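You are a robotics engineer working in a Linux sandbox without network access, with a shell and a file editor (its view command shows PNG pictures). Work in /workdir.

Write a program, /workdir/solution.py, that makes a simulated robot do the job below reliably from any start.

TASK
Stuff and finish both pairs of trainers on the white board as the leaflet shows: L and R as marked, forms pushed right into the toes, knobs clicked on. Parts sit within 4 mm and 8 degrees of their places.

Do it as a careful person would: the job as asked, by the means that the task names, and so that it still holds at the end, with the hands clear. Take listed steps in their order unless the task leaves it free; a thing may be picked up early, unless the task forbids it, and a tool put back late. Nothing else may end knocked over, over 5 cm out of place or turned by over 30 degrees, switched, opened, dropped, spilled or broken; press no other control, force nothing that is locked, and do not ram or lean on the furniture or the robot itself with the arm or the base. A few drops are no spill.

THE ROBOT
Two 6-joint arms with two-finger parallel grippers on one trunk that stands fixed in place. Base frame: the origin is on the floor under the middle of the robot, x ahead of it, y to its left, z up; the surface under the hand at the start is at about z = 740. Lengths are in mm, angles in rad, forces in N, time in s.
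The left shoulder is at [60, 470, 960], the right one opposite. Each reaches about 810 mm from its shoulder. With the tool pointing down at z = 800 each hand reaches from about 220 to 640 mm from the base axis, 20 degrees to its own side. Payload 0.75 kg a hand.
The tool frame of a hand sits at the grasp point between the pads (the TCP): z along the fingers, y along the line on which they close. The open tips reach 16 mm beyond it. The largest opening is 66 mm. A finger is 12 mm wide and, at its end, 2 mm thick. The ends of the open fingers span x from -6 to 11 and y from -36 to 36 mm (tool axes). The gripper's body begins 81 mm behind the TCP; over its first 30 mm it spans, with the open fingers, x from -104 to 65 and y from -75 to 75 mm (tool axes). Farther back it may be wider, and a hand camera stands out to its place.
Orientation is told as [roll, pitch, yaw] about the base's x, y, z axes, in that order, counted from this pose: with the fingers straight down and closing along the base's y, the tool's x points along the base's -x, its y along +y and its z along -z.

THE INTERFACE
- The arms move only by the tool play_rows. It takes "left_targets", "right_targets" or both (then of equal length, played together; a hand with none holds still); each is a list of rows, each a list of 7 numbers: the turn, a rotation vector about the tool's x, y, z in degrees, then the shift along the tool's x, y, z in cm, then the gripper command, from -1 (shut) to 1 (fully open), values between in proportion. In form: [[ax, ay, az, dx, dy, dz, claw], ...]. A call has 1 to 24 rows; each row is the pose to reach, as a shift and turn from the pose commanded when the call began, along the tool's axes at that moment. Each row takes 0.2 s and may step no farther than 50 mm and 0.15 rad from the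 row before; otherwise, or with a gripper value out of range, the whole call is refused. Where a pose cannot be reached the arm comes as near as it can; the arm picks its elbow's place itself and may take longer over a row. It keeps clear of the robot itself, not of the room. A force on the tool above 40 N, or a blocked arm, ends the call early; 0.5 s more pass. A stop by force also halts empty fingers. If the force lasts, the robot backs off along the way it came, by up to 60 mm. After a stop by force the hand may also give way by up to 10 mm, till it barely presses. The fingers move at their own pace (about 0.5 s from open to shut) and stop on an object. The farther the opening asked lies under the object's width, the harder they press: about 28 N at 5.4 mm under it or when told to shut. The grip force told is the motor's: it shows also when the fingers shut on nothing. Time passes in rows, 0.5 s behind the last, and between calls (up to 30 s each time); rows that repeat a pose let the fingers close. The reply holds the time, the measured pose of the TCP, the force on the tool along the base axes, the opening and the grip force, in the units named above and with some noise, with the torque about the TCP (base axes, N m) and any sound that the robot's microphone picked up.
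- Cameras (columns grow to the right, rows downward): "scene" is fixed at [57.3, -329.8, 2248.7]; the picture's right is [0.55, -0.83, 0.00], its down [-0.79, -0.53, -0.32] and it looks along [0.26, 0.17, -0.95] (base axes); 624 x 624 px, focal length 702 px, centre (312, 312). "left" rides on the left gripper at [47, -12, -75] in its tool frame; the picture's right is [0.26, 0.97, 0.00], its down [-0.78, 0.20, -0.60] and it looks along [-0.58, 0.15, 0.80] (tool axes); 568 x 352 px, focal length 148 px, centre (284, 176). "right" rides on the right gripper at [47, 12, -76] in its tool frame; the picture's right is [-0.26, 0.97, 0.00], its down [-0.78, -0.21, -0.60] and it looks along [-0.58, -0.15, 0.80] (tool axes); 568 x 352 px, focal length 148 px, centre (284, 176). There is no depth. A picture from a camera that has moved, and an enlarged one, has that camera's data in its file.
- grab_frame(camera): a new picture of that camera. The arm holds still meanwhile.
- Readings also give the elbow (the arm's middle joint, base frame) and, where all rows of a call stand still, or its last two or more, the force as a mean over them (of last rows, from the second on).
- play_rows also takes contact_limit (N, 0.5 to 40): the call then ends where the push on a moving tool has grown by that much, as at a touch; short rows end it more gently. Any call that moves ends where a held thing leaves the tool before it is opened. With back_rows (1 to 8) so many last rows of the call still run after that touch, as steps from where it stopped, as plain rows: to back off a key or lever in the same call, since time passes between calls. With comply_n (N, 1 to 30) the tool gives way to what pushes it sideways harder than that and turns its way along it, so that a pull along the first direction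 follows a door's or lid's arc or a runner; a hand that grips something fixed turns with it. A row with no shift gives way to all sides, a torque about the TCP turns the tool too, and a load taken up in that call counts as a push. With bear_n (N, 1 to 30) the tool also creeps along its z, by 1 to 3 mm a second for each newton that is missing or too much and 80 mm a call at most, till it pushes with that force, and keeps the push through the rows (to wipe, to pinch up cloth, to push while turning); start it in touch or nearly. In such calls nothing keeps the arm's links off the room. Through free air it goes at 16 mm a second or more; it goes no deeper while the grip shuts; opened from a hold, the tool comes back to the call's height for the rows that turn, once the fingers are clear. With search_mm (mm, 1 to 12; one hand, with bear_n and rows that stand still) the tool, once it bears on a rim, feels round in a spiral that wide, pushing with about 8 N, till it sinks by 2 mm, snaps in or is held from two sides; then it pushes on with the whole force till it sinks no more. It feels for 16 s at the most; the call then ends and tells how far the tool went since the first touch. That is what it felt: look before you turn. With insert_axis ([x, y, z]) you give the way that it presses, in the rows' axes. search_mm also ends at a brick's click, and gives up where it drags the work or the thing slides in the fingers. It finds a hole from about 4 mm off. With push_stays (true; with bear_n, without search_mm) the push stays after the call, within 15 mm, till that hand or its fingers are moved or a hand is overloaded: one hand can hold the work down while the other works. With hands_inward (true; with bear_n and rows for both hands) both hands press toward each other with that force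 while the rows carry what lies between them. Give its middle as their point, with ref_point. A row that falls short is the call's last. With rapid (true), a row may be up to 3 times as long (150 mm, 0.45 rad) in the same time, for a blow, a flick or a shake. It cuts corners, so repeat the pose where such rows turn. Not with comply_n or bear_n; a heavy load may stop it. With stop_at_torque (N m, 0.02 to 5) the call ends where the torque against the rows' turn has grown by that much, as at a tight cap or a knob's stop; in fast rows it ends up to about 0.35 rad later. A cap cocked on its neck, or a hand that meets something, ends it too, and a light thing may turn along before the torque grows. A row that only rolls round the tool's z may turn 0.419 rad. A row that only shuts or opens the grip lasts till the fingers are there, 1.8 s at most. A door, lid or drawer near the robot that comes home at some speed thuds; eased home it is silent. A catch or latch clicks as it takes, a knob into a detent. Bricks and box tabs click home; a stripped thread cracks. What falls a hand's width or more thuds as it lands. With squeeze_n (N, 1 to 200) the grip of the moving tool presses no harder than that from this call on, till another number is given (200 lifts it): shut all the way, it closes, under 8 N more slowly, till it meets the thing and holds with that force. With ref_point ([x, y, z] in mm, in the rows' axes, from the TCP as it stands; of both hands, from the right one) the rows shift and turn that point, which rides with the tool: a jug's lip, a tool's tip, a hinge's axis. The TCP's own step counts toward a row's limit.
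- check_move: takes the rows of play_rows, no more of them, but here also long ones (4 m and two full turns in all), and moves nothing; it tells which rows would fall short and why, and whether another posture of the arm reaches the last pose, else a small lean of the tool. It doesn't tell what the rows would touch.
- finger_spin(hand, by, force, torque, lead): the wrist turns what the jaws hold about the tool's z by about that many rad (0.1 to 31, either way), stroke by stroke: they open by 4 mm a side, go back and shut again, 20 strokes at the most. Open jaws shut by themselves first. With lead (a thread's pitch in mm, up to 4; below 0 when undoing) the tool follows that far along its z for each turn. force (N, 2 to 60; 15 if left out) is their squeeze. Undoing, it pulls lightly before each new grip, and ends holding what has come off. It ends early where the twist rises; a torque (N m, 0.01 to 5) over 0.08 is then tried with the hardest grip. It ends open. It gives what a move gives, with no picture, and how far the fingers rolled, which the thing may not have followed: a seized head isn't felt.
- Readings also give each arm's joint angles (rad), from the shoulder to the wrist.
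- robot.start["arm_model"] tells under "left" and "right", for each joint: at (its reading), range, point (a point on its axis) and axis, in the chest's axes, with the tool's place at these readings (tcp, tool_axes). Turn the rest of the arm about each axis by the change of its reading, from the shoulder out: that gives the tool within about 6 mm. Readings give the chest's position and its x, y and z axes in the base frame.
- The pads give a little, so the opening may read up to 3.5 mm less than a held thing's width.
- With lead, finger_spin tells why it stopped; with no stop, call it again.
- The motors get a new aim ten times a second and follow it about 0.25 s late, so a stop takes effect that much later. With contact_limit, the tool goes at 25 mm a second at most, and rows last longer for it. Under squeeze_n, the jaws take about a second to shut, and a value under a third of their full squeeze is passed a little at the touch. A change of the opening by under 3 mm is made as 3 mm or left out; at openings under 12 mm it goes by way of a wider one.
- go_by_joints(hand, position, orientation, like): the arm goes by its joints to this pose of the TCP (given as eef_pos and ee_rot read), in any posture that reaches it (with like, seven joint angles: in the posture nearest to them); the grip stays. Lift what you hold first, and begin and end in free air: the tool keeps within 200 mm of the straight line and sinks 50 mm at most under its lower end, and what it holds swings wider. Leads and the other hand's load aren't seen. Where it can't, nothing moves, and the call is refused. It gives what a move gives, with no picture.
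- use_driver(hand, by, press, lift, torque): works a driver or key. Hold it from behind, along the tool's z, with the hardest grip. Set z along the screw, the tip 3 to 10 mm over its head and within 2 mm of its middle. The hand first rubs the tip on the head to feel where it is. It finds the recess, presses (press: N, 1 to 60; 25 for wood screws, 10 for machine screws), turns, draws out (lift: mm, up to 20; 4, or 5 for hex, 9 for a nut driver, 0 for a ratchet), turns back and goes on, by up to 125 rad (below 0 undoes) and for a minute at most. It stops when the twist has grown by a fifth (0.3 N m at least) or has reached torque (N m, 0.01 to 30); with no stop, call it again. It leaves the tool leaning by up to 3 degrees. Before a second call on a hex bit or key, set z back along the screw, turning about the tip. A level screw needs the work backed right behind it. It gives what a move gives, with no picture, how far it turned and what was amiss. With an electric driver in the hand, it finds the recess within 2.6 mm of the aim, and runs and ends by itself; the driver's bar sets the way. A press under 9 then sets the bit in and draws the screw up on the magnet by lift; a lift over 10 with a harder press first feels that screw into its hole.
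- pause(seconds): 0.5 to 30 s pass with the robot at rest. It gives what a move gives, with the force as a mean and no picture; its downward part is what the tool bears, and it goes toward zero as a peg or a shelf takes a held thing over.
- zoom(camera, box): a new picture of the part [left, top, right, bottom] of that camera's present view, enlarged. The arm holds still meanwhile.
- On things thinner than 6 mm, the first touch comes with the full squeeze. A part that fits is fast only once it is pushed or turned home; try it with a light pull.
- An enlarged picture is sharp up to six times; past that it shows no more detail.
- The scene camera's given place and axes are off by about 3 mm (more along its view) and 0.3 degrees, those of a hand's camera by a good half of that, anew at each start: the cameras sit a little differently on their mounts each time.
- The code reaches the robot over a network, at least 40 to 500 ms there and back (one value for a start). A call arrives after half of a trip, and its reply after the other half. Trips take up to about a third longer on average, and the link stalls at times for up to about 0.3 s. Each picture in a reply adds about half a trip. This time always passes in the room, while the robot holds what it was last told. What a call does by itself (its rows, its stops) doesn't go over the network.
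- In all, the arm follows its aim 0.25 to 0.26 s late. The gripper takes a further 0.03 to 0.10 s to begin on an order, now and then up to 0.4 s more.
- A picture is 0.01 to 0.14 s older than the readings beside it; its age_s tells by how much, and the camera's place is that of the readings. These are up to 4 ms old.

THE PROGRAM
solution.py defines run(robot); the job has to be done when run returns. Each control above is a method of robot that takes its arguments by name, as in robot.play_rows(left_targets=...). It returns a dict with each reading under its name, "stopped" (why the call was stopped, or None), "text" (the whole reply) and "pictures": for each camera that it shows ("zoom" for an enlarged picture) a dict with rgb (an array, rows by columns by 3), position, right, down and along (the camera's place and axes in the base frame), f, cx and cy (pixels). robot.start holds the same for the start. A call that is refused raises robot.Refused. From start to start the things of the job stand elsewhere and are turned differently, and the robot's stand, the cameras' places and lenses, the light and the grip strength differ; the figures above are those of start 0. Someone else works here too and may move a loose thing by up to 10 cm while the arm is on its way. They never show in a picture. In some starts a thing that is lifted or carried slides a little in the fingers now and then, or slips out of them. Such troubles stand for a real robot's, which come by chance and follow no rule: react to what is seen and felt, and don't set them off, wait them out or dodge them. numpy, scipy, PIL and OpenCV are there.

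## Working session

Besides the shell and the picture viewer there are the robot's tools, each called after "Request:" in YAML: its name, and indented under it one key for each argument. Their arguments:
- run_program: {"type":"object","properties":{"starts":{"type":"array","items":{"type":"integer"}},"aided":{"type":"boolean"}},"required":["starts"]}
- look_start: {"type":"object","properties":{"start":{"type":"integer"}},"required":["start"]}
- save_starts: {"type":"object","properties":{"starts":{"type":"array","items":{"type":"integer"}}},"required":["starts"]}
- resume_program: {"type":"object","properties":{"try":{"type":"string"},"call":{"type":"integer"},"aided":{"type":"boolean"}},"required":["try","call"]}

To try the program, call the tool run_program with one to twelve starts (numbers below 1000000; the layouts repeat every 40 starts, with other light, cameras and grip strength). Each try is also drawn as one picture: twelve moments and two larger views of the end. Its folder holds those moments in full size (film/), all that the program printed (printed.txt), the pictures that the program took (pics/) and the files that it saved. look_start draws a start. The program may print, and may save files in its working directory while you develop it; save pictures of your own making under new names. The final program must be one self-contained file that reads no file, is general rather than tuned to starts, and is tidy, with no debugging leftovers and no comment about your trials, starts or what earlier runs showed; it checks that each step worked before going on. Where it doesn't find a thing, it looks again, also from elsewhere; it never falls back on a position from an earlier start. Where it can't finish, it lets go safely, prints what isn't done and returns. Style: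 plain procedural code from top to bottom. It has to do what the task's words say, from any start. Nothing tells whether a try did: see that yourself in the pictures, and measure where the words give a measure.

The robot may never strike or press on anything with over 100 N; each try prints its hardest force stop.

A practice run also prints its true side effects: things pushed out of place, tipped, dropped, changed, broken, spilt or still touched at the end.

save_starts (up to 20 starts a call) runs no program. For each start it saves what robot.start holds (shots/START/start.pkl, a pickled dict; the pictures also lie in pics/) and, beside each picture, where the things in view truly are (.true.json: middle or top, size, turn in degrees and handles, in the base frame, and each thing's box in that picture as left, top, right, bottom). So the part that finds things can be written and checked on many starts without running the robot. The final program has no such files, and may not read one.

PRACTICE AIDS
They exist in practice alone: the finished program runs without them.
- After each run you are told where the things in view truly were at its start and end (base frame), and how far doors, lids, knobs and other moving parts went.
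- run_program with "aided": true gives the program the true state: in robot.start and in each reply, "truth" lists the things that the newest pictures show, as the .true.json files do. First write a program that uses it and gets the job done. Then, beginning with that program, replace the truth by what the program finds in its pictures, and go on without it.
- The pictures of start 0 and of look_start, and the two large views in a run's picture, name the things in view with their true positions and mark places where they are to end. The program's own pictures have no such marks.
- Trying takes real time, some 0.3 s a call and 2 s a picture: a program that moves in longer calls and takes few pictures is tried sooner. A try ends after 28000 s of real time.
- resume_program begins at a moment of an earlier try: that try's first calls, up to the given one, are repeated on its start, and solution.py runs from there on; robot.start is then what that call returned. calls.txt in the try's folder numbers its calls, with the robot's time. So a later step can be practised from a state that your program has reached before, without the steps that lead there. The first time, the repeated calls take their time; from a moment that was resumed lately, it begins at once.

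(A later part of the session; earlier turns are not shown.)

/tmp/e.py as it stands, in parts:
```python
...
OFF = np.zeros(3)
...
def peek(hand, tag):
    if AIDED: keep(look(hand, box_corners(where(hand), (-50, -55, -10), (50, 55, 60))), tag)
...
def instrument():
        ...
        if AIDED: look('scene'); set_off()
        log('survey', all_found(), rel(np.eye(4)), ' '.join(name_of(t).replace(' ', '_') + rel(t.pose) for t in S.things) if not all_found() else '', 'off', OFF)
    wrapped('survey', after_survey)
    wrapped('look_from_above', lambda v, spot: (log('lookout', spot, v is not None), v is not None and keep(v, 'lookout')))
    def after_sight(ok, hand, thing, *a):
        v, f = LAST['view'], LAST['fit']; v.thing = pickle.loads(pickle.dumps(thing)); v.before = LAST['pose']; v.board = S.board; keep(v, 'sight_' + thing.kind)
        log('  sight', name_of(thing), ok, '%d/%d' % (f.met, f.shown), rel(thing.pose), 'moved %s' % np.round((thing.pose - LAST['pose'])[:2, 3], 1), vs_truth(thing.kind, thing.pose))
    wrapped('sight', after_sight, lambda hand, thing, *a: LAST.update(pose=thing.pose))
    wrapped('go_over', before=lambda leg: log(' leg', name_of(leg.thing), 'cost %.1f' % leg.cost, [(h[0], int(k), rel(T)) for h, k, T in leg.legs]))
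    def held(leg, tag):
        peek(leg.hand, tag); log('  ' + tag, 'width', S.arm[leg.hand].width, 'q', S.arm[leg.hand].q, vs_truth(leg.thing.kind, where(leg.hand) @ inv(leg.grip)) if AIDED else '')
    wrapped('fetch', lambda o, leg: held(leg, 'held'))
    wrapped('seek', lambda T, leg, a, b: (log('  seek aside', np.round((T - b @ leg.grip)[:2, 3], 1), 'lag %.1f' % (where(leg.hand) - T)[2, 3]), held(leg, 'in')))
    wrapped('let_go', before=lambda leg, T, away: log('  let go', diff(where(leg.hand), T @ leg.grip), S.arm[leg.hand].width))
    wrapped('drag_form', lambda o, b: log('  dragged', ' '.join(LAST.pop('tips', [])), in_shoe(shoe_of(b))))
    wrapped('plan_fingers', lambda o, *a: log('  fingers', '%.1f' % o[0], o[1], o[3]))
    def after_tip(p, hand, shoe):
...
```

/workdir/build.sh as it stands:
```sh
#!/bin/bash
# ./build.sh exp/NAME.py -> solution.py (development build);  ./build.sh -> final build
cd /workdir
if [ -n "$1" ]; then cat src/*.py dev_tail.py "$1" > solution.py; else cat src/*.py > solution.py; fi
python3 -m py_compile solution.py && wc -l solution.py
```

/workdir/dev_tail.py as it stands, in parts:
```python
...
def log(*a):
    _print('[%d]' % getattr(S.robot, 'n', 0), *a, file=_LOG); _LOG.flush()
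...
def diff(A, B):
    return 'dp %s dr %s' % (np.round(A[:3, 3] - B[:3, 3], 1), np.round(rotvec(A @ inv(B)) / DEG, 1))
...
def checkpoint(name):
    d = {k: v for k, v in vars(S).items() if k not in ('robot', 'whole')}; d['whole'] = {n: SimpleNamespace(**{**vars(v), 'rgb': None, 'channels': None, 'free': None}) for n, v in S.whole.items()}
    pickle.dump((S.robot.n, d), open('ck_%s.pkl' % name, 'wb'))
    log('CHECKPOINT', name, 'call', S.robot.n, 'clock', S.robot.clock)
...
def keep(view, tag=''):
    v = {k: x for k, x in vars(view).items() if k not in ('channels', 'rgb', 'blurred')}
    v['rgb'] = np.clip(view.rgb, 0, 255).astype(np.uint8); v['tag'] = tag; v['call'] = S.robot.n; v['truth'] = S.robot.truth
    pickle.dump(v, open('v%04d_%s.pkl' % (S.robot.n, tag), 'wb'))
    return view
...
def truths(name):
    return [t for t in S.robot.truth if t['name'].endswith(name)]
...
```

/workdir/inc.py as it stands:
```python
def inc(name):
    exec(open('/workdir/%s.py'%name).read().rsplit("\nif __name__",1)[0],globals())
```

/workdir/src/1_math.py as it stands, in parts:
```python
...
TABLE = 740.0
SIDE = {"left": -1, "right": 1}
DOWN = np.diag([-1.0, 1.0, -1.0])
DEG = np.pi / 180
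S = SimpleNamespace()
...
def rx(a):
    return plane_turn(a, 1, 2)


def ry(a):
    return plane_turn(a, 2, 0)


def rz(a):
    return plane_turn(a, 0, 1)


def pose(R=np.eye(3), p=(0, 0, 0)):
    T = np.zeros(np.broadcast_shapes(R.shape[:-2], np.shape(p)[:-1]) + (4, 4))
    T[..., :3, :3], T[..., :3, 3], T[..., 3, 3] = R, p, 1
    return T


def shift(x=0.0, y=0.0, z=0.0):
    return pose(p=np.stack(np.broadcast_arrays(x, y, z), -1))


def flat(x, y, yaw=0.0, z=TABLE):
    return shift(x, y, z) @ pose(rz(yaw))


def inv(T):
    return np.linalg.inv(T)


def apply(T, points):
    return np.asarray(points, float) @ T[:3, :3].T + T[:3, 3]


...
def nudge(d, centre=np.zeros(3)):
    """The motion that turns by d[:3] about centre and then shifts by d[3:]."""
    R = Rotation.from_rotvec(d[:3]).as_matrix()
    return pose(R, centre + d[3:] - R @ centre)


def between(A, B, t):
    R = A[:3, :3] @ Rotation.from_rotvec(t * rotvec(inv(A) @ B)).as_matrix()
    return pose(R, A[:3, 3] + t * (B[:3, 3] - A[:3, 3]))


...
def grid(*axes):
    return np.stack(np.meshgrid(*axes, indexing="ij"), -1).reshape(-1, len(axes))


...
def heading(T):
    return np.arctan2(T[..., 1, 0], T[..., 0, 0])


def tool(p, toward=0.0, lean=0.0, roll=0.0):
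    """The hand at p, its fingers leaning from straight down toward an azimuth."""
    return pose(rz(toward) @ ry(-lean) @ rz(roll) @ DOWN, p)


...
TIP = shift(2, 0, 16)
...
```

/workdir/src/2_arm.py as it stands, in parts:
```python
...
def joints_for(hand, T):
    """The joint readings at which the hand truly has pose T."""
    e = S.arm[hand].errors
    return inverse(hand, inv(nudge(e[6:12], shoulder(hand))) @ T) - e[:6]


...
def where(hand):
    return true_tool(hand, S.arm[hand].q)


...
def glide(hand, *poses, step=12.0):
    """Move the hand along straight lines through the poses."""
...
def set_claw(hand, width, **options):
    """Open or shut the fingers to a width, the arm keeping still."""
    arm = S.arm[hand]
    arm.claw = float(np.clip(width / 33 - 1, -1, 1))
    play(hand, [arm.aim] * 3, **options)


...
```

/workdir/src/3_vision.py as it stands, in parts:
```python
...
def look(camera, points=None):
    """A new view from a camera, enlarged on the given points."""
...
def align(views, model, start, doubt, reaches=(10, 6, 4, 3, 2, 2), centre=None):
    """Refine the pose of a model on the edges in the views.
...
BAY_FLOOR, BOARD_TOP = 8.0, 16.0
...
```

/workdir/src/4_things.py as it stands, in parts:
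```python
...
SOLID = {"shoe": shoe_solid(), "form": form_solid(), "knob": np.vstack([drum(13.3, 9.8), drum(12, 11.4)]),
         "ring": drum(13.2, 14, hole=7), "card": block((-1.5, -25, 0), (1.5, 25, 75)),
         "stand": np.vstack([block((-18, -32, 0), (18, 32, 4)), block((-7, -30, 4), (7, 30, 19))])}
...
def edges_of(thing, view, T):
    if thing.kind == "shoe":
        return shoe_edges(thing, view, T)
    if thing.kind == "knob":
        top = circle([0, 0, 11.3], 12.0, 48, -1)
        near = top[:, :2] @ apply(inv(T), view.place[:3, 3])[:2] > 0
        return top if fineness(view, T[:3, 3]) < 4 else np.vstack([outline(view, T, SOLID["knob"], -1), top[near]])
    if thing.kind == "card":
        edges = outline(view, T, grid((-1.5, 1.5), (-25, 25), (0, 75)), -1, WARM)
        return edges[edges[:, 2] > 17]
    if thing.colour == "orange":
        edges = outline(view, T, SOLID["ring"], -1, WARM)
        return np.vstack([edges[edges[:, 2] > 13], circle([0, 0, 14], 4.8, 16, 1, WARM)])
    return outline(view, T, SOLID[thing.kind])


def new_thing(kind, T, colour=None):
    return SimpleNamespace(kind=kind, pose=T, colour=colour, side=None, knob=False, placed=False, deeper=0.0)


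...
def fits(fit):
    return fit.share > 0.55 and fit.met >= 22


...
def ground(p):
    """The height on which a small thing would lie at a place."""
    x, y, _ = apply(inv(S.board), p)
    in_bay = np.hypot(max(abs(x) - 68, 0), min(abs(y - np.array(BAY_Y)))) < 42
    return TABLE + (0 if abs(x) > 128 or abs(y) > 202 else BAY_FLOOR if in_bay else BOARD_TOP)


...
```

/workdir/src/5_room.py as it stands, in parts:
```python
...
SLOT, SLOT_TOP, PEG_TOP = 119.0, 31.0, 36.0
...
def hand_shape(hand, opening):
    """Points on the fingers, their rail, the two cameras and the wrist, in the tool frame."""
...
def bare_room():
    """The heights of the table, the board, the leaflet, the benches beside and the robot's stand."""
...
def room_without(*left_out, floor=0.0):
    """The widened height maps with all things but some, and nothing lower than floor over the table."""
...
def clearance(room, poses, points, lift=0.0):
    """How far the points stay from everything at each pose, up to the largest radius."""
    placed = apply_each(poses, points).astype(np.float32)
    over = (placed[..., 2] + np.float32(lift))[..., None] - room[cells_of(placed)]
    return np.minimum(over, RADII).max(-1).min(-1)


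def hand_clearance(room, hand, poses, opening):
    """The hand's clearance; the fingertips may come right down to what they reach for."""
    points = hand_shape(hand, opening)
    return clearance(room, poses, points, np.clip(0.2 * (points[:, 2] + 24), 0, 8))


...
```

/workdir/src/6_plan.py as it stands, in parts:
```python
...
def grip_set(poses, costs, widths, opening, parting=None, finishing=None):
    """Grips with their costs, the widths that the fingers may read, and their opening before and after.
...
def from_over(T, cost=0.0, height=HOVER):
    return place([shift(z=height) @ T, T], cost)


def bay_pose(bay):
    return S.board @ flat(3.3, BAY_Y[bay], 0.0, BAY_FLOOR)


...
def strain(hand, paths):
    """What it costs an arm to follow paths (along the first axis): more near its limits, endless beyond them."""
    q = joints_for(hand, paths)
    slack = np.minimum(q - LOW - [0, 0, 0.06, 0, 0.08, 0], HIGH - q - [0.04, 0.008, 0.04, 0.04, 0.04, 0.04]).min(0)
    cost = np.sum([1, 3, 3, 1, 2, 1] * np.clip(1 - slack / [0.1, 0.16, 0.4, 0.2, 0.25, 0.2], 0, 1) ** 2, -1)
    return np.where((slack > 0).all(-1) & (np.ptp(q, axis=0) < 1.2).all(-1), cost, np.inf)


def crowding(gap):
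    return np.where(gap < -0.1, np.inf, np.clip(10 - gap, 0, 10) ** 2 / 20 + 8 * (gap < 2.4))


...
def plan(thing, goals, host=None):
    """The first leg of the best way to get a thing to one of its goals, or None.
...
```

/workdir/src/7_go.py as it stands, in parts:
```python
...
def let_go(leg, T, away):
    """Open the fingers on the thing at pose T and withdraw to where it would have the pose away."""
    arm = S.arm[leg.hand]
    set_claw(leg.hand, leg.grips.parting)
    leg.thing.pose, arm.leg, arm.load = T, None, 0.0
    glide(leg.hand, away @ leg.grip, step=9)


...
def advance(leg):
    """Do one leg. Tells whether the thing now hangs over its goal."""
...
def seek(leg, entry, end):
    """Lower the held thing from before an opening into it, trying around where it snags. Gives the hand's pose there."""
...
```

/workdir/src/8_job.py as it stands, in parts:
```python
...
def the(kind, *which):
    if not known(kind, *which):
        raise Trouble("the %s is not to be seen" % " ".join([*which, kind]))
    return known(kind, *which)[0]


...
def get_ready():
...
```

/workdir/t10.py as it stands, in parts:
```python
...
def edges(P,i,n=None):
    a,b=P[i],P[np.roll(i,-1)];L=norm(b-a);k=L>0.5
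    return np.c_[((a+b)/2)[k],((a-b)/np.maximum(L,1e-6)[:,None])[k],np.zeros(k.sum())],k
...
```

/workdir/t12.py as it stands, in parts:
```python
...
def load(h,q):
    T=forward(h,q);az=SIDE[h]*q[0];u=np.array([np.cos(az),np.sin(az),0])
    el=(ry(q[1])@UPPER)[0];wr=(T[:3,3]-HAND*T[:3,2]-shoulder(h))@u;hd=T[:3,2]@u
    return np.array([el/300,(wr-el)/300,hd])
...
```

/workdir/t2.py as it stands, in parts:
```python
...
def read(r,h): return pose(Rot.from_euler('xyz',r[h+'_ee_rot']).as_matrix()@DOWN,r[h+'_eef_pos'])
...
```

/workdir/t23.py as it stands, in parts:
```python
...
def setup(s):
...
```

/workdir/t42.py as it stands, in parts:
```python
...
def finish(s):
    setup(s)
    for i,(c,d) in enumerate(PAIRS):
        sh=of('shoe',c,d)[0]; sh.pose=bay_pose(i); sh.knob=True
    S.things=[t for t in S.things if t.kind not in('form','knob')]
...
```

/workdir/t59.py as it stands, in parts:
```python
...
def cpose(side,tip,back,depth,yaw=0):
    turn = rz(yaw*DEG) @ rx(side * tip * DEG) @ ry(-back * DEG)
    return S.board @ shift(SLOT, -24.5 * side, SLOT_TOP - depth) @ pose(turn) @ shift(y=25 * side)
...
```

```bash
cd /workdir; for s in 18 2 6 15 14 5; do echo "== $s"; sed -n '/STEP 36/,/STEP 37/p' runs/057_start$s/log.txt | grep -v CHECKP | head -9 | sed 's/truth-me/t-m/; s/  */ /g' | cut -c1-170; done
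```

```text
== 18
[1129] STEP 36 slot_card () cpu 53
[1129] leg card cost 10.6 [('r', 87, '(117.5 -0.2 30.6 @-177.3)')]
[1132] sight card True 38/42 (-161.2 -152.7 5.0 @87.3) moved [-0.3 -1.7] t-m [ 0. 1.8 -0.5] yaw -0.4 tilt 0/0
[1140] held width 49.0 q [ 0.61 1.19 0.56 -0.29 0.4 0.71] t-m [-2.1 -0.4 -0.5] yaw -0.7 tilt 14/13
[1145] seek aside [0. 0.] lag -2.3
[1146] in width 49.0 q [ 0.61 1.21 0.58 -0.33 0.36 0.75] t-m [-0.3 -0.5 -0.8] yaw -1.8 tilt 15/13
[1146] let go dp [ -5.1 -18.4 9.8] dr [12.9 -2.8 3.1] 49.0
[1149] sight card True 37/43 (121.5 0.7 16.0 @-177.6) moved [2.5 0.7] t-m [-2.5 -1. -0.5] yaw -2.5 tilt 0/0
[1149] STEP 37 review (0,) cpu 54
== 2
[1001] STEP 36 slot_card () cpu 44
[1001] leg card cost 3.9 [('l', 0, '(119.0 -0.3 28.0 @-0.0)')]
[1007] sight card True 36/43 (-164.6 -82.6 5.0 @-76.2) moved [-0.5 0.6] t-m [ 0.5 -0.8 -0.5] yaw 0.2 tilt 0/0
[1019] held width 49.0 q [ 0.69 1. 0.66 -0.2 1.04 0.81] t-m [-0.2 0.1 -0.4] yaw -0.1 tilt 7/6
[1024] seek aside [0. 0.] lag -3.9
[1025] in width 49.0 q [ 0.69 1.03 0.68 -0.21 0.99 0.81] t-m [-0.1 0.2 -0.4] yaw -0.7 tilt 6/6
[1025] let go dp [0.1 9.8 7.6] dr [-6.8 0.1 -0.3] 49.0
[1028] sight card True 32/43 (123.1 0.8 16.0 @-0.7) moved [4.1 0.8] t-m [-3.3 -0.1 0.5] yaw 0.7 tilt 2/0
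[1028] leg card cost 3.0 [('l', 18, '(119.0 0.0 19.0 @-0.0)')]
== 6
[1005] STEP 36 slot_card () cpu 44
[1005] leg card cost 14.9 [('l', 28, '(117.6 1.7 35.2 @-2.1)')]
[1011] sight card True 37/41 (-185.9 -160.9 5.0 @-89.5) moved [ 0. -1.] t-m [ 0.1 1.1 -0.5] yaw -0.5 tilt 0/0
[1021] held width 49.3 q [ 0.64 1.18 0.56 -0.49 0.41 1.12] t-m [-0.7 0.4 -0. ] yaw -2.2 tilt 24/24
[1026] seek aside [0. 0.] lag -1.3
[1027] in width 49.3 q [ 0.64 1.21 0.59 -0.54 0.37 1.17] t-m [-0.7 0.6 -0. ] yaw -1.8 tilt 24/24
[1027] let go dp [-4.6 33.1 10.3] dr [-23.9 -3. -3. ] 49.3
[1030] sight card False 5/43 (119.0 0.0 16.0 @0.0) moved [0. 0.] t-m [2.3 4.1 5.5] yaw -0.0 tilt 15/0
[1030] Trouble: the card is not where it was
== 15
[808] STEP 36 slot_card () cpu 40
[808] leg card cost 8.2 [('l', 51, '(119.0 0.1 30.6 @0.0)')]
[812] sight card True 31/33 (-161.8 -173.6 5.0 @-95.0) moved [ 0.7 -0.4] t-m [ 0.6 0.6 -0.5] yaw 0.4 tilt 0/0
[822] held width 48.4 q [ 0.77 1.12 0.67 -1.02 0.88 1.61] t-m [-0.4 -0.1 -1.9] yaw 0.1 tilt 14/12
[826] seek aside [0. 0.] lag -2.5
[827] in width 48.4 q [ 0.77 1.16 0.67 -1.06 0.85 1.67] t-m [-0.7 -0.1 -1.7] yaw -0.7 tilt 15/13
[827] let go dp [ 0.7 16.7 10.5] dr [-13.1 0. 0.1] 48.4
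[830] sight card False 4/43 (119.0 0.0 16.0 @0.0) moved [0. 0.] t-m [-0. 6.5 5.5] yaw 0.3 tilt 15/0
[830] Trouble: the card is not where it was
== 14
== 5
```

```bash
cd /workdir; cat t59.py | head -20; cat inc.py; cat t42.py | head -30; ls exp | tr '\n' ' '
```

```text
exec(open("/workdir/inc.py").read()); inc("t42")
def cpose(side,tip,back,depth,yaw=0):
    turn = rz(yaw*DEG) @ rx(side * tip * DEG) @ ry(-back * DEG)
    return S.board @ shift(SLOT, -24.5 * side, SLOT_TOP - depth) @ pose(turn) @ shift(y=25 * side)
if __name__=='__main__':
  lean, skew = grid(np.arange(20,76,4), np.arange(-32,33,4)).T * DEG
  G = pose(ry(-lean) @ rx(skew) @ DOWN, (0, 0, 70)) @ shift(-2, 0, 25 * abs(np.sin(skew)) - 12)
  for s,hand in ((16,'left'),(3,'right')):
    finish(s); S.things=[t for t in S.things if t.kind=='shoe']; room=room_without(); side=SIDE[hand]
    for tip in (0,7,13,17):
      for mx in (13,21,33):
        for back in range(0,45,2):
            T=cpose(side,tip,back,5,0)@G; c=strain(hand,T[None]); gap=hand_clearance(room,hand,T,66)
            ok=np.isfinite(c)&(gap>2.4)&(abs(skew)<mx*DEG)
            if ok.any():
                k=np.where(ok,c,99).argmin(); print(s,'tip',tip,'maxskew',mx,'back',back,'lean %.0f skew %.0f gap %.1f'%(lean[k]/DEG,skew[k]/DEG,gap[k]),joints_for(hand,T[k]),'reach only',np.isfinite(c).sum()); break
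        else: print(s,tip,mx,'none')
def inc(name):
    exec(open('/workdir/%s.py'%name).read().rsplit("\nif __name__",1)[0],globals())
exec(open('/workdir/t23.py').read().split("if __name__")[0])
def finish(s):
    setup(s)
    for i,(c,d) in enumerate(PAIRS):
        sh=of('shoe',c,d)[0]; sh.pose=bay_pose(i); sh.knob=True
    S.things=[t for t in S.things if t.kind not in('form','knob')]
def why(thing,goals):
    g=grips_of(thing); room=room_without(thing)
    for hand in SIDE:
        def ok(spot):
            P=spot.path[:,None]@g.poses; c=strain(hand,P); k=np.isfinite(c)
            gap=np.full(len(c),-99.); gap[k]=hand_clearance(room,hand,P[1:,k],g.opening).min(0) if k.any() else 0
            return k,gap
        k,gap=ok(from_over(thing.pose)); pick=gap>2.4
        G=[ok(x) for x in goals]; kk=np.any([a for a,b in G],0); gg=np.max([b for a,b in G],0)
        print(' ',hand,'pick reach',k.sum(),'clear',pick.sum(),'best %.1f'%gap.max(),'| goal reach',kk.sum(),'clear',(gg>2.4).sum(),'best %.1f'%gg.max(),'| both',(pick&(gg>2.4)).sum())
if __name__=='__main__':
  for s in (2,17):
    finish(s); r=of('ring','orange')[0]; print(s,rel(r.pose),[ (name_of(t),rel(t.pose)) for t in S.things if t.kind in('card','ring')]); why(r,ring_places('orange'))
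  for s in (3,6,14,16,12,18):
    finish(s); S.things=[t for t in S.things if t.kind!='ring']; r=of('card')[0]; print(s,S.board[:2,3].round(),rel(r.pose)); why(r,card_places())
common.py e1.py e10.py e11.py e12.py e13.py e14.py e15.py e16.py e17.py e18.py e19.py e2.py e20.py e21.py e22.py e23.py e24.py e25.py e26.py e3.py e4.py e5.py e6.py e7.py e8.py e9.py f1.py f2.py f3.py f4.py f5.py f6.py f7.py job.py 
```

```bash
cd /workdir; cat > t61.py <<'E'
exec(open("/workdir/inc.py").read()); inc("t59")
lean, skew, mix = grid(np.arange(30,80,3), np.arange(-45,46,3), (0,0.5,1)).T
lean=lean*DEG; skew=skew*DEG
for s,hand in ((16,'left'),(14,'left'),(3,'right'),(15,'left')):
  finish(s); S.things=[t for t in S.things if t.kind=='shoe']; room=room_without(); side=SIDE[hand]; print(s,S.board[:2,3])
  for gz,over in ((70,4),):
    R=rz(skew*mix)@ry(-lean) @ rx(skew*(1-mix)) @ DOWN
    out=np.arccos(abs(R[:,1,1]))
    G = pose(R, (0, 0, gz)) @ shift(-2, 0, 25 * abs(R[:,1,2]) - 16+over)
    for depth,back,tip in ((5,0,0),(5,4,0),(10,3,0),(5,4,7),(8,4,7),(5,4,12)):
      for m in (0,0.5,1):
        T=cpose(side,tip,back,depth,0)@G; c=strain(hand,T[None]); gap=hand_clearance(room,hand,T,56)
        ok=np.isfinite(c)&(gap>1)&(mix==m)
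        if ok.any():
            k=np.where(ok,out+c/1000,99).argmin(); P=hand_shape(hand,56); g=[clearance(room,T[k],p[None]) for p in P]
            print('  ',gz,'depth',depth,'back',back,'tip',tip,'mix',m,'lean %.0f skew %.0f out %.0f gap %.1f'%(lean[k]/DEG,skew[k]/DEG,out[k]/DEG,gap[k]),P[np.argmin(g)].round(),joints_for(hand,T[k])[[1,4]])
        else: print('  ',depth,back,tip,m,'none',np.isfinite(c)[mix==m].sum())
E
python3 t61.py
```

```text
16 [587.    11.66]
   5 0 0 0 none 0
   5 0 0 0.5 none 0
   5 0 0 1 none 0
   5 4 0 0 none 0
   5 4 0 0.5 none 0
   5 4 0 1 none 0
   10 3 0 0 none 0
   10 3 0 0.5 none 0
   10 3 0 1 none 0
   5 4 7 0 none 0
   5 4 7 0.5 none 0
   5 4 7 1 none 0
   8 4 7 0 none 0
   8 4 7 0.5 none 0
   8 4 7 1 none 0
   5 4 12 0 none 0
   5 4 12 0.5 none 0
   5 4 12 1 none 0
14 [587.    22.89]
   5 0 0 0 none 0
   5 0 0 0.5 none 0
   5 0 0 1 none 0
   5 4 0 0 none 0
   5 4 0 0.5 none 0
   5 4 0 1 none 0
   10 3 0 0 none 0
   10 3 0 0.5 none 0
   10 3 0 1 none 0
   5 4 7 0 none 0
   5 4 7 0.5 none 0
   5 4 7 1 none 0
   8 4 7 0 none 0
   8 4 7 0.5 none 0
   8 4 7 1 none 0
   70 depth 5 back 4 tip 12 mix 0 lean 54 skew -18 out 18 gap 2.2 [ 33.  28. -56.] [1.22 0.23]
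   5 4 12 0.5 none 3
   5 4 12 1 none 4
3 [587.   -30.47]
   5 0 0 0 none 0
   5 0 0 0.5 none 0
   5 0 0 1 none 0
   5 4 0 0 none 0
   5 4 0 0.5 none 0
   5 4 0 1 none 0
   10 3 0 0 none 0
   10 3 0 0.5 none 0
   10 3 0 1 none 0
   5 4 7 0 none 1
   5 4 7 0.5 none 2
   5 4 7 1 none 1
   8 4 7 0 none 0
   8 4 7 0.5 none 0
   8 4 7 1 none 0
   70 depth 5 back 4 tip 12 mix 0 lean 54 skew 12 out 12 gap 4.8 [ 32. -28. -50.] [1.21 0.36]
   70 depth 5 back 4 tip 12 mix 0.5 lean 57 skew 12 out 12 gap 1.1 [ 65.   0. -70.] [1.21 0.37]
   70 depth 5 back 4 tip 12 mix 1 lean 57 skew 12 out 12 gap 1.1 [ 65.   0. -70.] [1.22 0.4 ]
15 [537.    69.44]
   70 depth 5 back 0 tip 0 mix 0 lean 60 skew 0 out 0 gap 5.0 [ 65. -24. -70.] [1.09 0.72]
   70 depth 5 back 0 tip 0 mix 0.5 lean 60 skew 0 out 0 gap 5.0 [ 65. -24. -70.] [1.09 0.72]
   70 depth 5 back 0 tip 0 mix 1 lean 60 skew 0 out 0 gap 5.0 [ 65. -24. -70.] [1.09 0.72]
   70 depth 5 back 4 tip 0 mix 0 lean 57 skew 0 out 0 gap 2.8 [ 65. -24. -70.] [1.07 0.71]
   70 depth 5 back 4 tip 0 mix 0.5 lean 57 skew 0 out 0 gap 2.8 [ 65. -24. -70.] [1.07 0.71]
   70 depth 5 back 4 tip 0 mix 1 lean 57 skew 0 out 0 gap 2.8 [ 65. -24. -70.] [1.07 0.71]
   70 depth 10 back 3 tip 0 mix 0 lean 54 skew 0 out 0 gap 5.0 [ 65. -24. -70.] [1.09 0.73]
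   70 depth 10 back 3 tip 0 mix 0.5 lean 54 skew 0 out 0 gap 5.0 [ 65. -24. -70.] [1.09 0.73]
   70 depth 10 back 3 tip 0 mix 1 lean 54 skew 0 out 0 gap 5.0 [ 65. -24. -70.] [1.09 0.73]
   70 depth 5 back 4 tip 7 mix 0 lean 42 skew 0 out 0 gap 16.2 [ 21.  46. -20.] [1.03 0.71]
   70 depth 5 back 4 tip 7 mix 0.5 lean 42 skew 0 out 0 gap 16.2 [ 21.  46. -20.] [1.03 0.71]
   70 depth 5 back 4 tip 7 mix 1 lean 42 skew 0 out 0 gap 16.2 [ 21.  46. -20.] [1.03 0.71]
   70 depth 8 back 4 tip 7 mix 0 lean 42 skew 0 out 0 gap 15.0 [ 21.  46. -20.] [1.03 0.7 ]
   70 depth 8 back 4 tip 7 mix 0.5 lean 42 skew 0 out 0 gap 15.0 [ 21.  46. -20.] [1.03 0.7 ]
   70 depth 8 back 4 tip 7 mix 1 lean 42 skew 0 out 0 gap 15.0 [ 21.  46. -20.] [1.03 0.7 ]
   70 depth 5 back 4 tip 12 mix 0 lean 36 skew 0 out 0 gap 17.2 [ 23.  49. -26.] [1.  0.7]
   70 depth 5 back 4 tip 12 mix 0.5 lean 36 skew 0 out 0 gap 17.2 [ 23.  49. -26.] [1.  0.7]
   70 depth 5 back 4 tip 12 mix 1 lean 36 skew 0 out 0 gap 17.2 [ 23.  49. -26.] [1.  0.7]
```

```bash
cd /workdir; cat > t62.py <<'E'
exec(open("/workdir/inc.py").read()); inc("t59")
lean, skew = grid(np.arange(10,72,2), np.arange(-24,25,3)).T*DEG
for s,hand,dy in ((16,'left',-4),(16,'left',0),(14,'left',0),(3,'right',0),(18,'right',0),(12,'left',0)):
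  finish(s); S.board=shift(y=dy)@S.board; S.room=bare_room()
  S.things=[t for t in S.things if t.kind=='shoe']
  for t in S.things: t.pose=shift(y=dy)@t.pose
  room=room_without(); side=SIDE[hand]; print(s,S.board[:2,3].round())
  for gz,over in ((72,4),):
    G = pose(ry(-lean) @ rx(skew) @ DOWN, (0, 0, gz)) @ shift(-2, 0, 25 * abs(np.sin(skew)) - 16+over)
    for tip in (0,4,7,10):
      for back in range(0,40):
        depth=min(10,2+(4.2-3/np.cos(back*DEG))/np.tan(back*DEG+1e-3))
        T=cpose(side,tip,back,depth,0)@G; c=strain(hand,T[None]); gap=hand_clearance(room,hand,T,56)
        ok=np.isfinite(c)&(gap>2.4)
        if ok.any():
            k=np.where(ok,c,99).argmin(); P=hand_shape(hand,56); g=[clearance(room,T[k],p[None]) for p in P]
            print('   tip',tip,'back',back,'depth %.1f'%depth,'lean %.0f skew %.0f gap %.1f'%(lean[k]/DEG,skew[k]/DEG,gap[k]),P[np.argmin(g)].round(),joints_for(hand,T[k])[[1,4]]); break
  tow,le,ro=grid(np.arange(0,50,5)*side,np.arange(40,81,4),np.arange(-180,180,30)).T*DEG
  for y,z in ((12,86),(20,86)):
    for x in np.arange(130,90,-1):
        T=S.board@tool((x,-side*y,z),tow,le,ro)@inv(TIP); c=strain(hand,T[None]); gap=hand_clearance(room,hand,T,0); ok=np.isfinite(c)&(gap>2.4)
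        if ok.any():
            k=np.where(ok,c,99).argmin(); print('   push',y,z,'x',x,tow[k]/DEG,le[k]/DEG,ro[k]/DEG,'gap',gap[k],joints_for(hand,T[k])); break
E
python3 t62.py
```

```text
16 [587.   8.]
   push 12 86 x 109 -35.0 59.99999999999999 29.999999999999996 gap 2.5 [ 0.62  1.22  0.6  -0.02  0.28  0.54]
   push 20 86 x 114 -29.999999999999996 59.99999999999999 29.999999999999996 gap 3.2166748 [ 0.63  1.22  0.6  -0.31  0.3   0.87]
16 [587.  12.]
   tip 10 back 17 depth 5.5 lean 34 skew -21 gap 2.5 [ 28.  28. -38.] [1.22 0.34]
   push 12 86 x 112 -35.0 59.99999999999999 29.999999999999996 gap 2.5 [0.61 1.22 0.6  0.01 0.28 0.51]
   push 20 86 x 117 -29.999999999999996 59.99999999999999 29.999999999999996 gap 3.559021 [ 0.62  1.22  0.59 -0.29  0.3   0.85]
14 [587.  23.]
   tip 4 back 19 depth 5.0 lean 36 skew -18 gap 2.7 [ 28.  28. -38.] [1.22 0.41]
   tip 7 back 13 depth 6.8 lean 40 skew -21 gap 2.4 [ 30.  28. -44.] [1.22 0.34]
   tip 10 back 10 depth 8.5 lean 44 skew -18 gap 2.5 [ 30.  28. -44.] [1.21 0.32]
   push 12 86 x 119 -35.0 59.99999999999999 29.999999999999996 gap 2.5 [0.59 1.21 0.6  0.08 0.28 0.43]
   push 20 86 x 125 -29.999999999999996 59.99999999999999 29.999999999999996 gap 2.5 [ 0.6   1.22  0.59 -0.22  0.29  0.77]
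3 [587. -30.]
   tip 0 back 19 depth 5.0 lean 36 skew 21 gap 2.5 [ 28. -28. -38.] [1.22 0.41]
   tip 4 back 13 depth 6.8 lean 40 skew 24 gap 2.5 [ 30. -28. -44.] [1.21 0.33]
   tip 7 back 9 depth 9.3 lean 46 skew 18 gap 2.5 [ 30. -28. -44.] [1.22 0.35]
   tip 10 back 4 depth 10.0 lean 50 skew 21 gap 3.5 [ 33. -28. -56.] [1.22 0.26]
   push 12 86 x 124 29.999999999999996 59.99999999999999 -29.999999999999996 gap 2.5 [ 0.6   1.22  0.6  -0.23  0.29  0.78]
   push 20 86 x 127 25.0 59.99999999999999 -29.999999999999996 gap 4.550476 [ 0.61  1.21  0.6  -0.5   0.32  1.09]
18 [587. -42.]
   tip 0 back 11 depth 7.9 lean 44 skew 24 gap 2.4 [ 32. -28. -50.] [1.21 0.34]
   tip 4 back 6 depth 10.0 lean 48 skew 24 gap 2.6 [ 65.   0. -70.] [1.21 0.3 ]
   tip 7 back 1 depth 10.0 lean 54 skew 21 gap 3.5 [ 65.   0. -70.] [1.22 0.29]
   tip 10 back 0 depth 10.0 lean 56 skew 15 gap 4.2 [ 32. -28. -50.] [1.21 0.33]
   push 12 86 x 130 29.999999999999996 59.99999999999999 -29.999999999999996 gap 2.5 [ 0.58  1.21  0.62 -0.17  0.27  0.71]
   push 20 86 x 130 25.0 59.99999999999999 -29.999999999999996 gap 2.7000122 [ 0.59  1.19  0.66 -0.5   0.29  1.08]
12 [587.  65.]
   tip 0 back 0 depth 10.0 lean 56 skew -21 gap 2.9 [ 65.   0. -70.] [1.2  0.34]
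   tip 4 back 0 depth 10.0 lean 58 skew -15 gap 2.5 [ 65.   0. -70.] [1.17 0.34]
   tip 7 back 0 depth 10.0 lean 58 skew -12 gap 3.7 [ 65.   0. -70.] [1.15 0.35]
   tip 10 back 0 depth 10.0 lean 58 skew -9 gap 5.0 [ 65.   0. -70.] [1.14 0.37]
   push 12 86 x 130 -40.0 56.0 -119.99999999999999 gap 2.5 [ 0.49  1.16  0.68  0.48  0.38 -2.66]
   push 20 86 x 130 -40.0 56.0 -29.999999999999996 gap 5.0 [ 0.48  1.14  0.7   0.51  0.37 -1.13]
```

```bash
cd /workdir; python3 - <<'E'
import re
p='src/4_things.py'; s=open(p).read()
s=s.replace("""        return edges[edges[:, 2] > 17]
""","""        return edges[apply(T, edges[:, :3])[:, 2] > ground(T[:3, 3]) + 22]
""")
open(p,'w').write(s)
E
cat > exp/f8.py <<'E'
# card insertion variants with virtual shoes
_grips_of = grips_of
def grips_of(thing):
    if thing.kind != 'card': return _grips_of(thing)
    face, lean, skew = grid((0, 180), (25, 32, 36, 40, 44, 48, 52, 56, 60), (0, -6, 6, -12, 12, -17, 17, -21, 21)).T * DEG
    poses = pose(rz(face) @ ry(-lean) @ rx(skew) @ DOWN, (0, 0, 72)) @ shift(-2, 0, 25 * abs(np.sin(skew)) - 12)
    return grip_set(poses, (lean - 0.7) ** 2 + 8 * skew ** 2, (43, 52), 66, 55)
def slot_pose(side, tip, back):
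    depth = min(12 - 0.4 * tip, 2 + 60 / (back + 1e-3))
    return depth, S.board @ shift(SLOT + depth * np.tan(back * DEG) / 2, -24.5 * side, SLOT_TOP - depth) @ pose(rx(side * tip * DEG) @ ry(-back * DEG)) @ shift(y=(25 - 0.5 * (tip == 0)) * side)
def card_places(tips, backs):
    out = []
    for face, side, tip, back in grid((0, 180), (-1, 1), tips, backs):
        depth, T = slot_pose(side, tip, back)
        out.append(from_over(T @ pose(rz(face * DEG)), (tip / 8) ** 3 + 0.3 * back, depth + 14))
    return out
def tcard():
    t = truths('card'); t = [x for x in t if 'stand' not in x['name']]
    return '%s tilt %d yaw %d' % (apply(inv(S.board), np.array(t[0]['centre']) + OFF).round(1), t[0]['tilt'], t[0]['yaw']) if t else 'unseen'
def cstate(T):
    D = inv(S.board) @ T; z = D[:3, 2]
    return '%s tip %.1f back %.1f yaw %.1f' % (apply(D, [0, 0, 37.5]).round(1), np.arcsin(z[1]) / DEG, -np.arcsin(z[0]) / DEG, (heading(D) / DEG + 90) % 180 - 90)
def card_look(hand, card, starts, doubt, centre=None):
    view = look(hand, np.vstack([apply(T, grid((-12, 12), (-37, 37), (-10, 87))) for T in starts])); view.starts = starts; view.board = S.board; keep(view, 'card')
    fit = max((align([view], lambda v, T: edges_of(card, v, T), T, doubt, (16, 11, 8, 5, 4, 3), centre) for T in starts), key=lambda f: f.met)
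    log('   seen %d/%d' % (fit.met, fit.shown), cstate(fit.pose), '| truth', tcard())
    return fit
def trial():
    start = int(os.getcwd().rsplit('start', 1)[1].split('/')[0]) if 'start' in os.getcwd() else 0
    get_ready(); checkpoint('01'); log('start', start, os.getcwd(), S.board[:2, 3])
    for bay in range(4):
        ghost = new_thing('shoe', bay_pose(bay)); ghost.knob = ghost.placed = True; S.things.append(ghost)
    S.things = [t for t in S.things if t.kind not in ('knob', 'ring')] if False else S.things
    card = the('card')
    leg = plan(card, card_places((0, 4, 7, 10, 12, 14), (0, 3, 6, 9, 12, 15, 18)))
    if leg is None: return log('no plan')
    hand, end = leg.hand, leg.path[-1]; side = SIDE[hand]
    log('RESULT plan', cstate(end), 'cost %.1f' % leg.cost, 'q', joints_for(hand, end @ leg.grip))
    advance(leg)
    log('   expect', cstate(where(hand) @ inv(leg.grip)))
    fit = card_look(hand, card, [where(hand) @ inv(leg.grip)], [0.05, 0.08, 0.05, 3, 3, 3], where(hand)[:3, 3])
    if fits(fit):
        held = inv(fit.pose) @ where(hand); corner = [0, -25 * side * np.sign(end[1, 1]), 0]
        end = shift(*(apply(end, corner) - apply(end @ leg.grip @ inv(held), corner))) @ end
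    lowest = apply(leg.path[-1], SOLID['card'])[:, 2].min()
    T = seek(leg, shift(z=TABLE + SLOT_TOP + 4 - lowest) @ end, end)
    rest = S.board @ shift(SLOT, 0, BOARD_TOP) @ pose(rz(np.pi * (end[1, 1] < 0)))
    if abs(end[1, 2]) > 0.02:
        a = where(hand); glide(hand, shift(y=-3.5 * side) @ a, step=2); log('   slid', diff(where(hand), a))
        card_look(hand, card, [where(hand) @ inv(leg.grip)], [0.05, 0.08, 0.05, 3, 3, 3], where(hand)[:3, 3])
    end = where(hand) @ inv(leg.grip)
    let_go(leg, end, shift(z=12) @ where(hand) @ shift(z=-25) @ inv(leg.grip))
    fit = card_look(hand, card, [end, between(end, rest, 0.5), rest], [0.1, 0.1, 0.05, 1, 2, 4])
    log('RESULT released', tcard())
    if fit.pose[2, 3] > rest[2, 3] + 3:
        card.pose = fit.pose
        tow, le, ro = grid(np.arange(15, 50, 5) * side, np.arange(44, 69, 4), np.arange(-60, 61, 15)).T * DEG
        y = apply(inv(S.board) @ fit.pose, [0, 0, 62])[1] - 15 * side
        room = room_without(card)
        for x in np.arange(118, 100, -1):
            P = S.board @ tool((x, y, 86), tow, le, ro) @ inv(TIP); back = apply(inv(S.board) @ fit.pose, [0, 0, 66])[0] - 12 - x
            Q = shift(back, 0, 8) @ P
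            c = strain(hand, np.array([Q, P])) + crowding(hand_clearance(room, hand, np.array([Q, P]), 0).min(0) + 2)
            if np.isfinite(c.min()): break
        k = c.argmin(); log('   push to', x, y, tow[k] / DEG, le[k] / DEG, ro[k] / DEG, c[k])
        glide(hand, shift(z=25) @ Q[k]); set_claw(hand, 0); glide(hand, Q[k]); glide(hand, P[k], step=2)
        log('   tip at', apply(inv(S.board) @ where(hand) @ TIP, [0, 0, 0])); peek(hand, 'pushed'); log('   truth', tcard())
        glide(hand, shift(z=10) @ Q[k], step=6); set_claw(hand, 66)
        card_look(hand, card, [end, between(end, rest, 0.5), rest], [0.1, 0.1, 0.05, 1, 2, 4])
        log('RESULT pushed', tcard())
E
cat > n.sh <<'E'
#!/bin/bash
# ./n.sh NAME : job harness + exp/NAME.py (defines trial()) from the start
cd /workdir
(echo "RESUME = None; STOP = 99; FORCE_AIDED = True"; cat exp/job.py exp/$1.py) > /tmp/e.py; ./build.sh /tmp/e.py
E
chmod +x n.sh; ./n.sh f8; sed -n 1,30p t23.py
```

```text
2069 solution.py
"offline dry run of the planner"
exec(open('/workdir/off.py').read())
import time
L=pickle.load(open('/workdir/w/layouts.pkl','rb'))
def setup(s):
    S.board,T=L[s]; S.arm={h:SimpleNamespace(errors=np.zeros(18)) for h in SIDE}; S.things=[]; S.stuffed=set(); S.room=bare_room()
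    for t in T:
        k={'trainer':'shoe'}.get(t['name'].split()[-1],t['name'].split()[-1])
        if k in('tongue','stand'): continue
        th=new_thing(k,true_pose(t),'orange' if 'orange' in t['name'] else 'black' if 'black' in t['name'] else None)
        S.things.append(th)
        if k=='card': S.things.append(new_thing('stand',shift(z=-5)@th.pose))
    sh=sorted([t for t in S.things if t.kind=='shoe'],key=lambda t:-t.pose[1,3])
    for t,side in zip(sh,'RLLR'): t.side=side
def of(kind,colour=None,side=None): return [t for t in S.things if t.kind==kind and colour in(None,t.colour) and side in(None,t.side)]
def rel(T): 
    D=inv(S.board)@T; return '%d,%d,%d@%d'%(D[0,3],D[1,3],D[2,3],heading(D)/DEG)
from scipy.optimize import linear_sum_assignment
def choose(things,places,hosts):
    P=[[plan(t,places(h),h) for t in things] for h in hosts]
    C=np.array([[p.cost if p else 30+30*(i==0) for p in r] for i,r in enumerate(P)])
    return [things[linear_sum_assignment(C)[1][0]]]
def go(tag,things,goals,host=None):
    t=time.time(); ps=[p for p in (plan(th,goals,host) for th in things) if p]
    if not ps: out.append(tag+':FAIL'); th=things[0]; th.pose=goals[0].path[-1]; return th
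    p=min(ps,key=lambda p:p.cost); p.thing.pose=p.legs[-1][2]
    gi=[i for i,g in enumerate(goals) if np.allclose(g.path[-1],p.legs[-1][2])][0]
    out.append('%s:%.1f %s'%(tag,p.cost,'>'.join(h[0]+str(k)+('(%s)'%rel(T) if VERB and i<len(p.legs)-1 else '') for i,(h,k,T) in enumerate(p.legs)))+(' g%d'%gi if tag[0] in'fcr' else '')+(' %.0fs'%(time.time()-t) if time.time()-t>4 else ''))
    return p.thing
VERB='-v' in sys.argv
```

```bash
cd /workdir; cat > t63.py <<'E'
exec(open("/workdir/inc.py").read()); inc("t42")
exec(open('/workdir/exp/f8.py').read().split('def trial')[0])
for s in (3,6,12,14,16,18,5,13,15,17,10):
  for mode in ('ghost','final'):
    if mode=='ghost':
        setup(s)
        for bay in range(4):
            g=new_thing('shoe',bay_pose(bay)); g.knob=True; S.things.append(g)
    else:
        finish(s); S.things=[t for t in S.things if t.kind!='ring']
    t=time.time(); leg=plan(of('card')[0],card_places((0, 4, 7, 10, 12, 14), (0, 3, 6, 9, 12, 15, 18)))
    print(s,mode,leg and (leg.hand,'%.1f'%leg.cost,cstate(leg.path[-1]),joints_for(leg.hand,leg.path[-1]@leg.grip)),'%.1fs'%(time.time()-t))
E
python3 t63.py
```

```text
3 ghost ('right', '12.6', '[115.5  -7.8  65.5] tip -11.9 back 6.0 yaw -1.3', array([ 0.64,  1.21,  0.56, -0.57,  0.42,  1.05])) 0.4s
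3 final ('right', '12.6', '[115.5  -7.8  65.5] tip -11.9 back 6.0 yaw -1.3', array([ 0.64,  1.21,  0.56, -0.57,  0.42,  1.05])) 0.3s
6 ghost ('left', '32.8', '[108.3   8.9  66.3] tip 13.3 back 18.0 yaw 4.5', array([ 0.73,  1.21,  0.63, -1.13,  0.49,  1.63])) 0.2s
6 final ('left', '32.8', '[108.3   8.9  66.3] tip 13.3 back 18.0 yaw 4.5', array([ 0.73,  1.21,  0.63, -1.13,  0.49,  1.63])) 0.2s
12 ghost ('left', '7.2', '[119.    6.4  64.3] tip 10.0 back -0.0 yaw 0.0', array([ 0.64,  1.16,  0.66, -0.8 ,  0.48,  1.23])) 0.2s
12 final ('left', '7.2', '[119.    6.4  64.3] tip 10.0 back -0.0 yaw 0.0', array([ 0.64,  1.16,  0.66, -0.8 ,  0.48,  1.23])) 0.2s
14 ghost None 0.1s
14 final None 0.1s
16 ghost None 0.1s
16 final None 0.1s
18 ghost ('right', '10.3', '[115.5  -6.4  64.1] tip -9.9 back 6.0 yaw -1.0', array([ 0.64,  1.19,  0.61, -0.6 ,  0.41,  1.05])) 0.3s
18 final ('right', '10.3', '[115.5  -6.4  64.1] tip -9.9 back 6.0 yaw -1.0', array([ 0.64,  1.19,  0.61, -0.6 ,  0.41,  1.05])) 0.3s
5 ghost ('left', '3.1', '[119.    0.   56.5] tip 0.0 back -0.0 yaw 0.0', array([ 0.72,  1.07,  0.81, -0.85,  0.62,  1.22])) 0.2s
5 final ('left', '3.1', '[119.    0.   56.5] tip 0.0 back -0.0 yaw 0.0', array([ 0.72,  1.07,  0.81, -0.85,  0.62,  1.22])) 0.2s
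13 ghost ('left', '3.2', '[119.    0.   56.5] tip 0.0 back -0.0 yaw 0.0', array([ 0.72,  1.05,  0.85, -0.96,  0.81,  1.31])) 0.2s
13 final ('left', '3.2', '[119.    0.   56.5] tip 0.0 back -0.0 yaw 0.0', array([ 0.72,  1.05,  0.85, -0.96,  0.81,  1.31])) 0.2s
15 ghost ('left', '10.3', '[119.    6.4  64.3] tip 10.0 back -0.0 yaw 0.0', array([ 0.77,  1.17,  0.65, -1.07,  0.88,  1.53])) 0.2s
15 final ('left', '10.3', '[119.    6.4  64.3] tip 10.0 back -0.0 yaw 0.0', array([ 0.77,  1.17,  0.65, -1.07,  0.88,  1.53])) 0.2s
17 ghost ('left', '3.1', '[119.    0.   56.5] tip 0.0 back -0.0 yaw 0.0', array([ 0.72,  1.07,  0.81, -0.85,  0.62,  1.22])) 0.2s
17 final ('left', '3.1', '[119.    0.   56.5] tip 0.0 back -0.0 yaw 0.0', array([ 0.72,  1.07,  0.81, -0.85,  0.62,  1.22])) 0.2s
10 ghost ('left', '3.1', '[119.    0.   56.5] tip 0.0 back -0.0 yaw 0.0', array([ 0.77,  0.89,  1.18, -1.11,  0.77,  1.55])) 0.2s
10 final ('left', '3.1', '[119.    0.   56.5] tip 0.0 back -0.0 yaw 0.0', array([ 0.77,  0.89,  1.18, -1.11,  0.77,  1.55])) 0.2s
```

```bash
cd /workdir; cat > t64.py <<'E'
exec(open("/workdir/inc.py").read()); inc("t42")
exec(open('/workdir/exp/f8.py').read().split('def trial')[0])
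P=lambda:card_places((0, 4, 7, 10, 12, 14), (0, 3, 6, 9, 12, 15, 18))
for s in (3,6,12,14,16,18,15):
    finish(s); S.things=[t for t in S.things if t.kind!='ring']; c=of('card')[0]; st=of('stand')[0]; T0=c.pose; print(s,S.board[:2,3],rel(c.pose))
    for tag,M in (('small',lambda:shift(-10,35)@nudge(np.r_[0,0,22*DEG,0,0,0],T0[:3,3])@T0),('mid',lambda:S.board@flat(-185,-60,140*DEG,5)),('far',lambda:S.board@flat(-185,0,150*DEG,5))):
        c.pose=M(); st.pose=shift(z=-5)@c.pose
        leg=plan(c,P())
        print('  ',tag,leg and (leg.hand,'%.1f'%leg.cost,cstate(leg.path[-1]),joints_for(leg.hand,leg.path[-1]@leg.grip)))
E
python3 t64.py; grep -h -i "stand" runs/057_start10/*.txt | head -8 | cut -c1-250; python3 - <<'E'
import json,glob
for f in sorted(glob.glob('/workdir/shots/0/pics/*scene*.true.json'))[:1]:
    d=json.load(open(f))
    for t in (d if isinstance(d,list) else d.get('things',d)):
        if 'stand' in t['name'] or 'card' in t['name']: print(t)
E
```

```text
3 [587.   -30.47] -174,-164,5@85
   small ('right', '12.6', '[115.5  -7.8  65.5] tip -11.9 back 6.0 yaw -1.3', array([ 0.64,  1.21,  0.56, -0.57,  0.42,  1.05]))
   mid ('right', '12.6', '[115.5  -7.8  65.5] tip -11.9 back 6.0 yaw -1.3', array([ 0.64,  1.21,  0.56, -0.57,  0.42,  1.05]))
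   far ('right', '12.6', '[115.5  -7.8  65.5] tip -11.9 back 6.0 yaw -1.3', array([ 0.64,  1.21,  0.56, -0.57,  0.42,  1.05]))
6 [587.    15.49] -186,-160,5@90
   small ('left', '16.7', '[110.1   6.2  65. ] tip 9.7 back 15.0 yaw 2.7', array([ 0.66,  1.21,  0.59, -0.57,  0.34,  1.03]))
   mid ('left', '17.4', '[108.3   7.5  65.7] tip 11.4 back 18.0 yaw 3.9', array([ 0.64,  1.19,  0.59, -0.3 ,  0.37,  0.82]))
   far ('left', '18.3', '[108.3   7.5  65.7] tip 11.4 back 18.0 yaw 3.9', array([ 0.64,  1.19,  0.59, -0.3 ,  0.37,  0.82]))
12 [587.   65.3] -173,-139,5@114
   small ('left', '8.2', '[119.    2.2  59.8] tip 4.0 back -0.0 yaw 0.0', array([ 0.57,  1.18,  0.63, -0.19,  0.35,  0.56]))
   mid ('left', '8.2', '[119.    2.2  59.8] tip 4.0 back -0.0 yaw 0.0', array([ 0.57,  1.18,  0.63, -0.19,  0.35,  0.56]))
   far ('left', '7.1', '[119.    6.4  64.3] tip 10.0 back -0.0 yaw 0.0', array([ 0.64,  1.16,  0.66, -0.8 ,  0.48,  1.23]))
14 [587.    22.89] -169,-175,5@90
   small ('left', '15.1', '[108.3   6.1  65.1] tip 9.5 back 18.0 yaw 3.2', array([ 0.68,  1.19,  0.6 , -0.65,  0.44,  1.12]))
   mid ('left', '15.0', '[108.3   6.1  65.1] tip 9.5 back 18.0 yaw 3.2', array([ 0.64,  1.19,  0.6 , -0.32,  0.39,  0.81]))
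   far ('left', '16.0', '[108.3   6.1  65.1] tip 9.5 back 18.0 yaw 3.2', array([ 0.64,  1.19,  0.6 , -0.32,  0.39,  0.81]))
16 [587.    11.66] -180,-126,5@73
   small ('left', '19.7', '[110.1   9.   66.2] tip 13.5 back 15.0 yaw 3.7', array([ 0.67,  1.21,  0.59, -0.68,  0.39,  1.2 ]))
   mid ('left', '18.3', '[108.3   7.5  65.7] tip 11.4 back 18.0 yaw 3.9', array([ 0.65,  1.21,  0.55, -0.29,  0.39,  0.82]))
   far ('left', '19.1', '[108.3   7.5  65.7] tip 11.4 back 18.0 yaw 3.9', array([ 0.65,  1.21,  0.55, -0.29,  0.39,  0.82]))
18 [587.   -41.58] -161,-144,5@87
   small ('right', '10.0', '[115.5  -6.4  64.1] tip -9.9 back 6.0 yaw -1.0', array([ 0.64,  1.19,  0.61, -0.6 ,  0.41,  1.05]))
   mid ('right', '10.0', '[115.5  -6.4  64.1] tip -9.9 back 6.0 yaw -1.0', array([ 0.64,  1.19,  0.61, -0.6 ,  0.41,  1.05]))
   far ('right', '10.0', '[115.5  -6.4  64.1] tip -9.9 back 6.0 yaw -1.0', array([ 0.64,  1.19,  0.61, -0.6 ,  0.41,  1.05]))
15 [537.    69.44] -162,-177,5@85
   small ('left', '3.3', '[119.    2.2  59.8] tip 4.0 back -0.0 yaw 0.0', array([ 0.68,  1.05,  0.77, -0.53,  0.66,  0.98]))
   mid ('left', '3.3', '[119.    2.2  59.8] tip 4.0 back -0.0 yaw 0.0', array([ 0.74,  1.05,  0.86, -1.05,  0.66,  1.46]))
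   far ('left', '3.2', '[119.    2.2  59.8] tip 4.0 back -0.0 yaw 0.0', array([ 0.73,  1.06,  0.8 , -0.88,  0.7 ,  1.29]))
[993] survey False (-482.9 -119.0 -740.0 @-0.0) black_R_shoe(2.5 49.2 8.0 @-0.6) black_L_shoe(3.0 150.7 8.0 @-0.7) orange_L_shoe(3.9 -48.7 8.0 @-1.8) orange_ring(-108.3 -100.6 16.0 @180.0) black_ring(-109.5 98.9 16.0 @0.0) orange_R_shoe(3.9 -150.4 8.
[1071] survey False (-482.9 -119.0 -740.0 @-0.0) black_R_shoe(2.5 49.2 8.0 @-0.6) black_L_shoe(3.0 150.7 8.0 @-0.7) orange_L_shoe(3.9 -48.7 8.0 @-1.8) orange_ring(-108.3 -100.6 16.0 @180.0) black_ring(-109.5 98.9 16.0 @0.0) orange_R_shoe(3.9 -150.4 8
[1149] survey False (-482.9 -119.0 -740.0 @-0.0) black_R_shoe(2.5 49.2 8.0 @-0.6) black_L_shoe(3.0 150.7 8.0 @-0.7) orange_L_shoe(3.9 -48.7 8.0 @-1.8) orange_ring(-108.3 -100.6 16.0 @180.0) black_ring(-109.5 98.9 16.0 @0.0) orange_R_shoe(3.9 -150.4 8
{'name': 'yellow lot card', 'centre': [306.0, -212.0, 782.0], 'size': [50.0, 3.0, 75.0], 'yaw': -7.0, 'tilt': 0, 'foot_top_z': [745.0, 820.0], 'box': [321, 392, 338, 416]}
```

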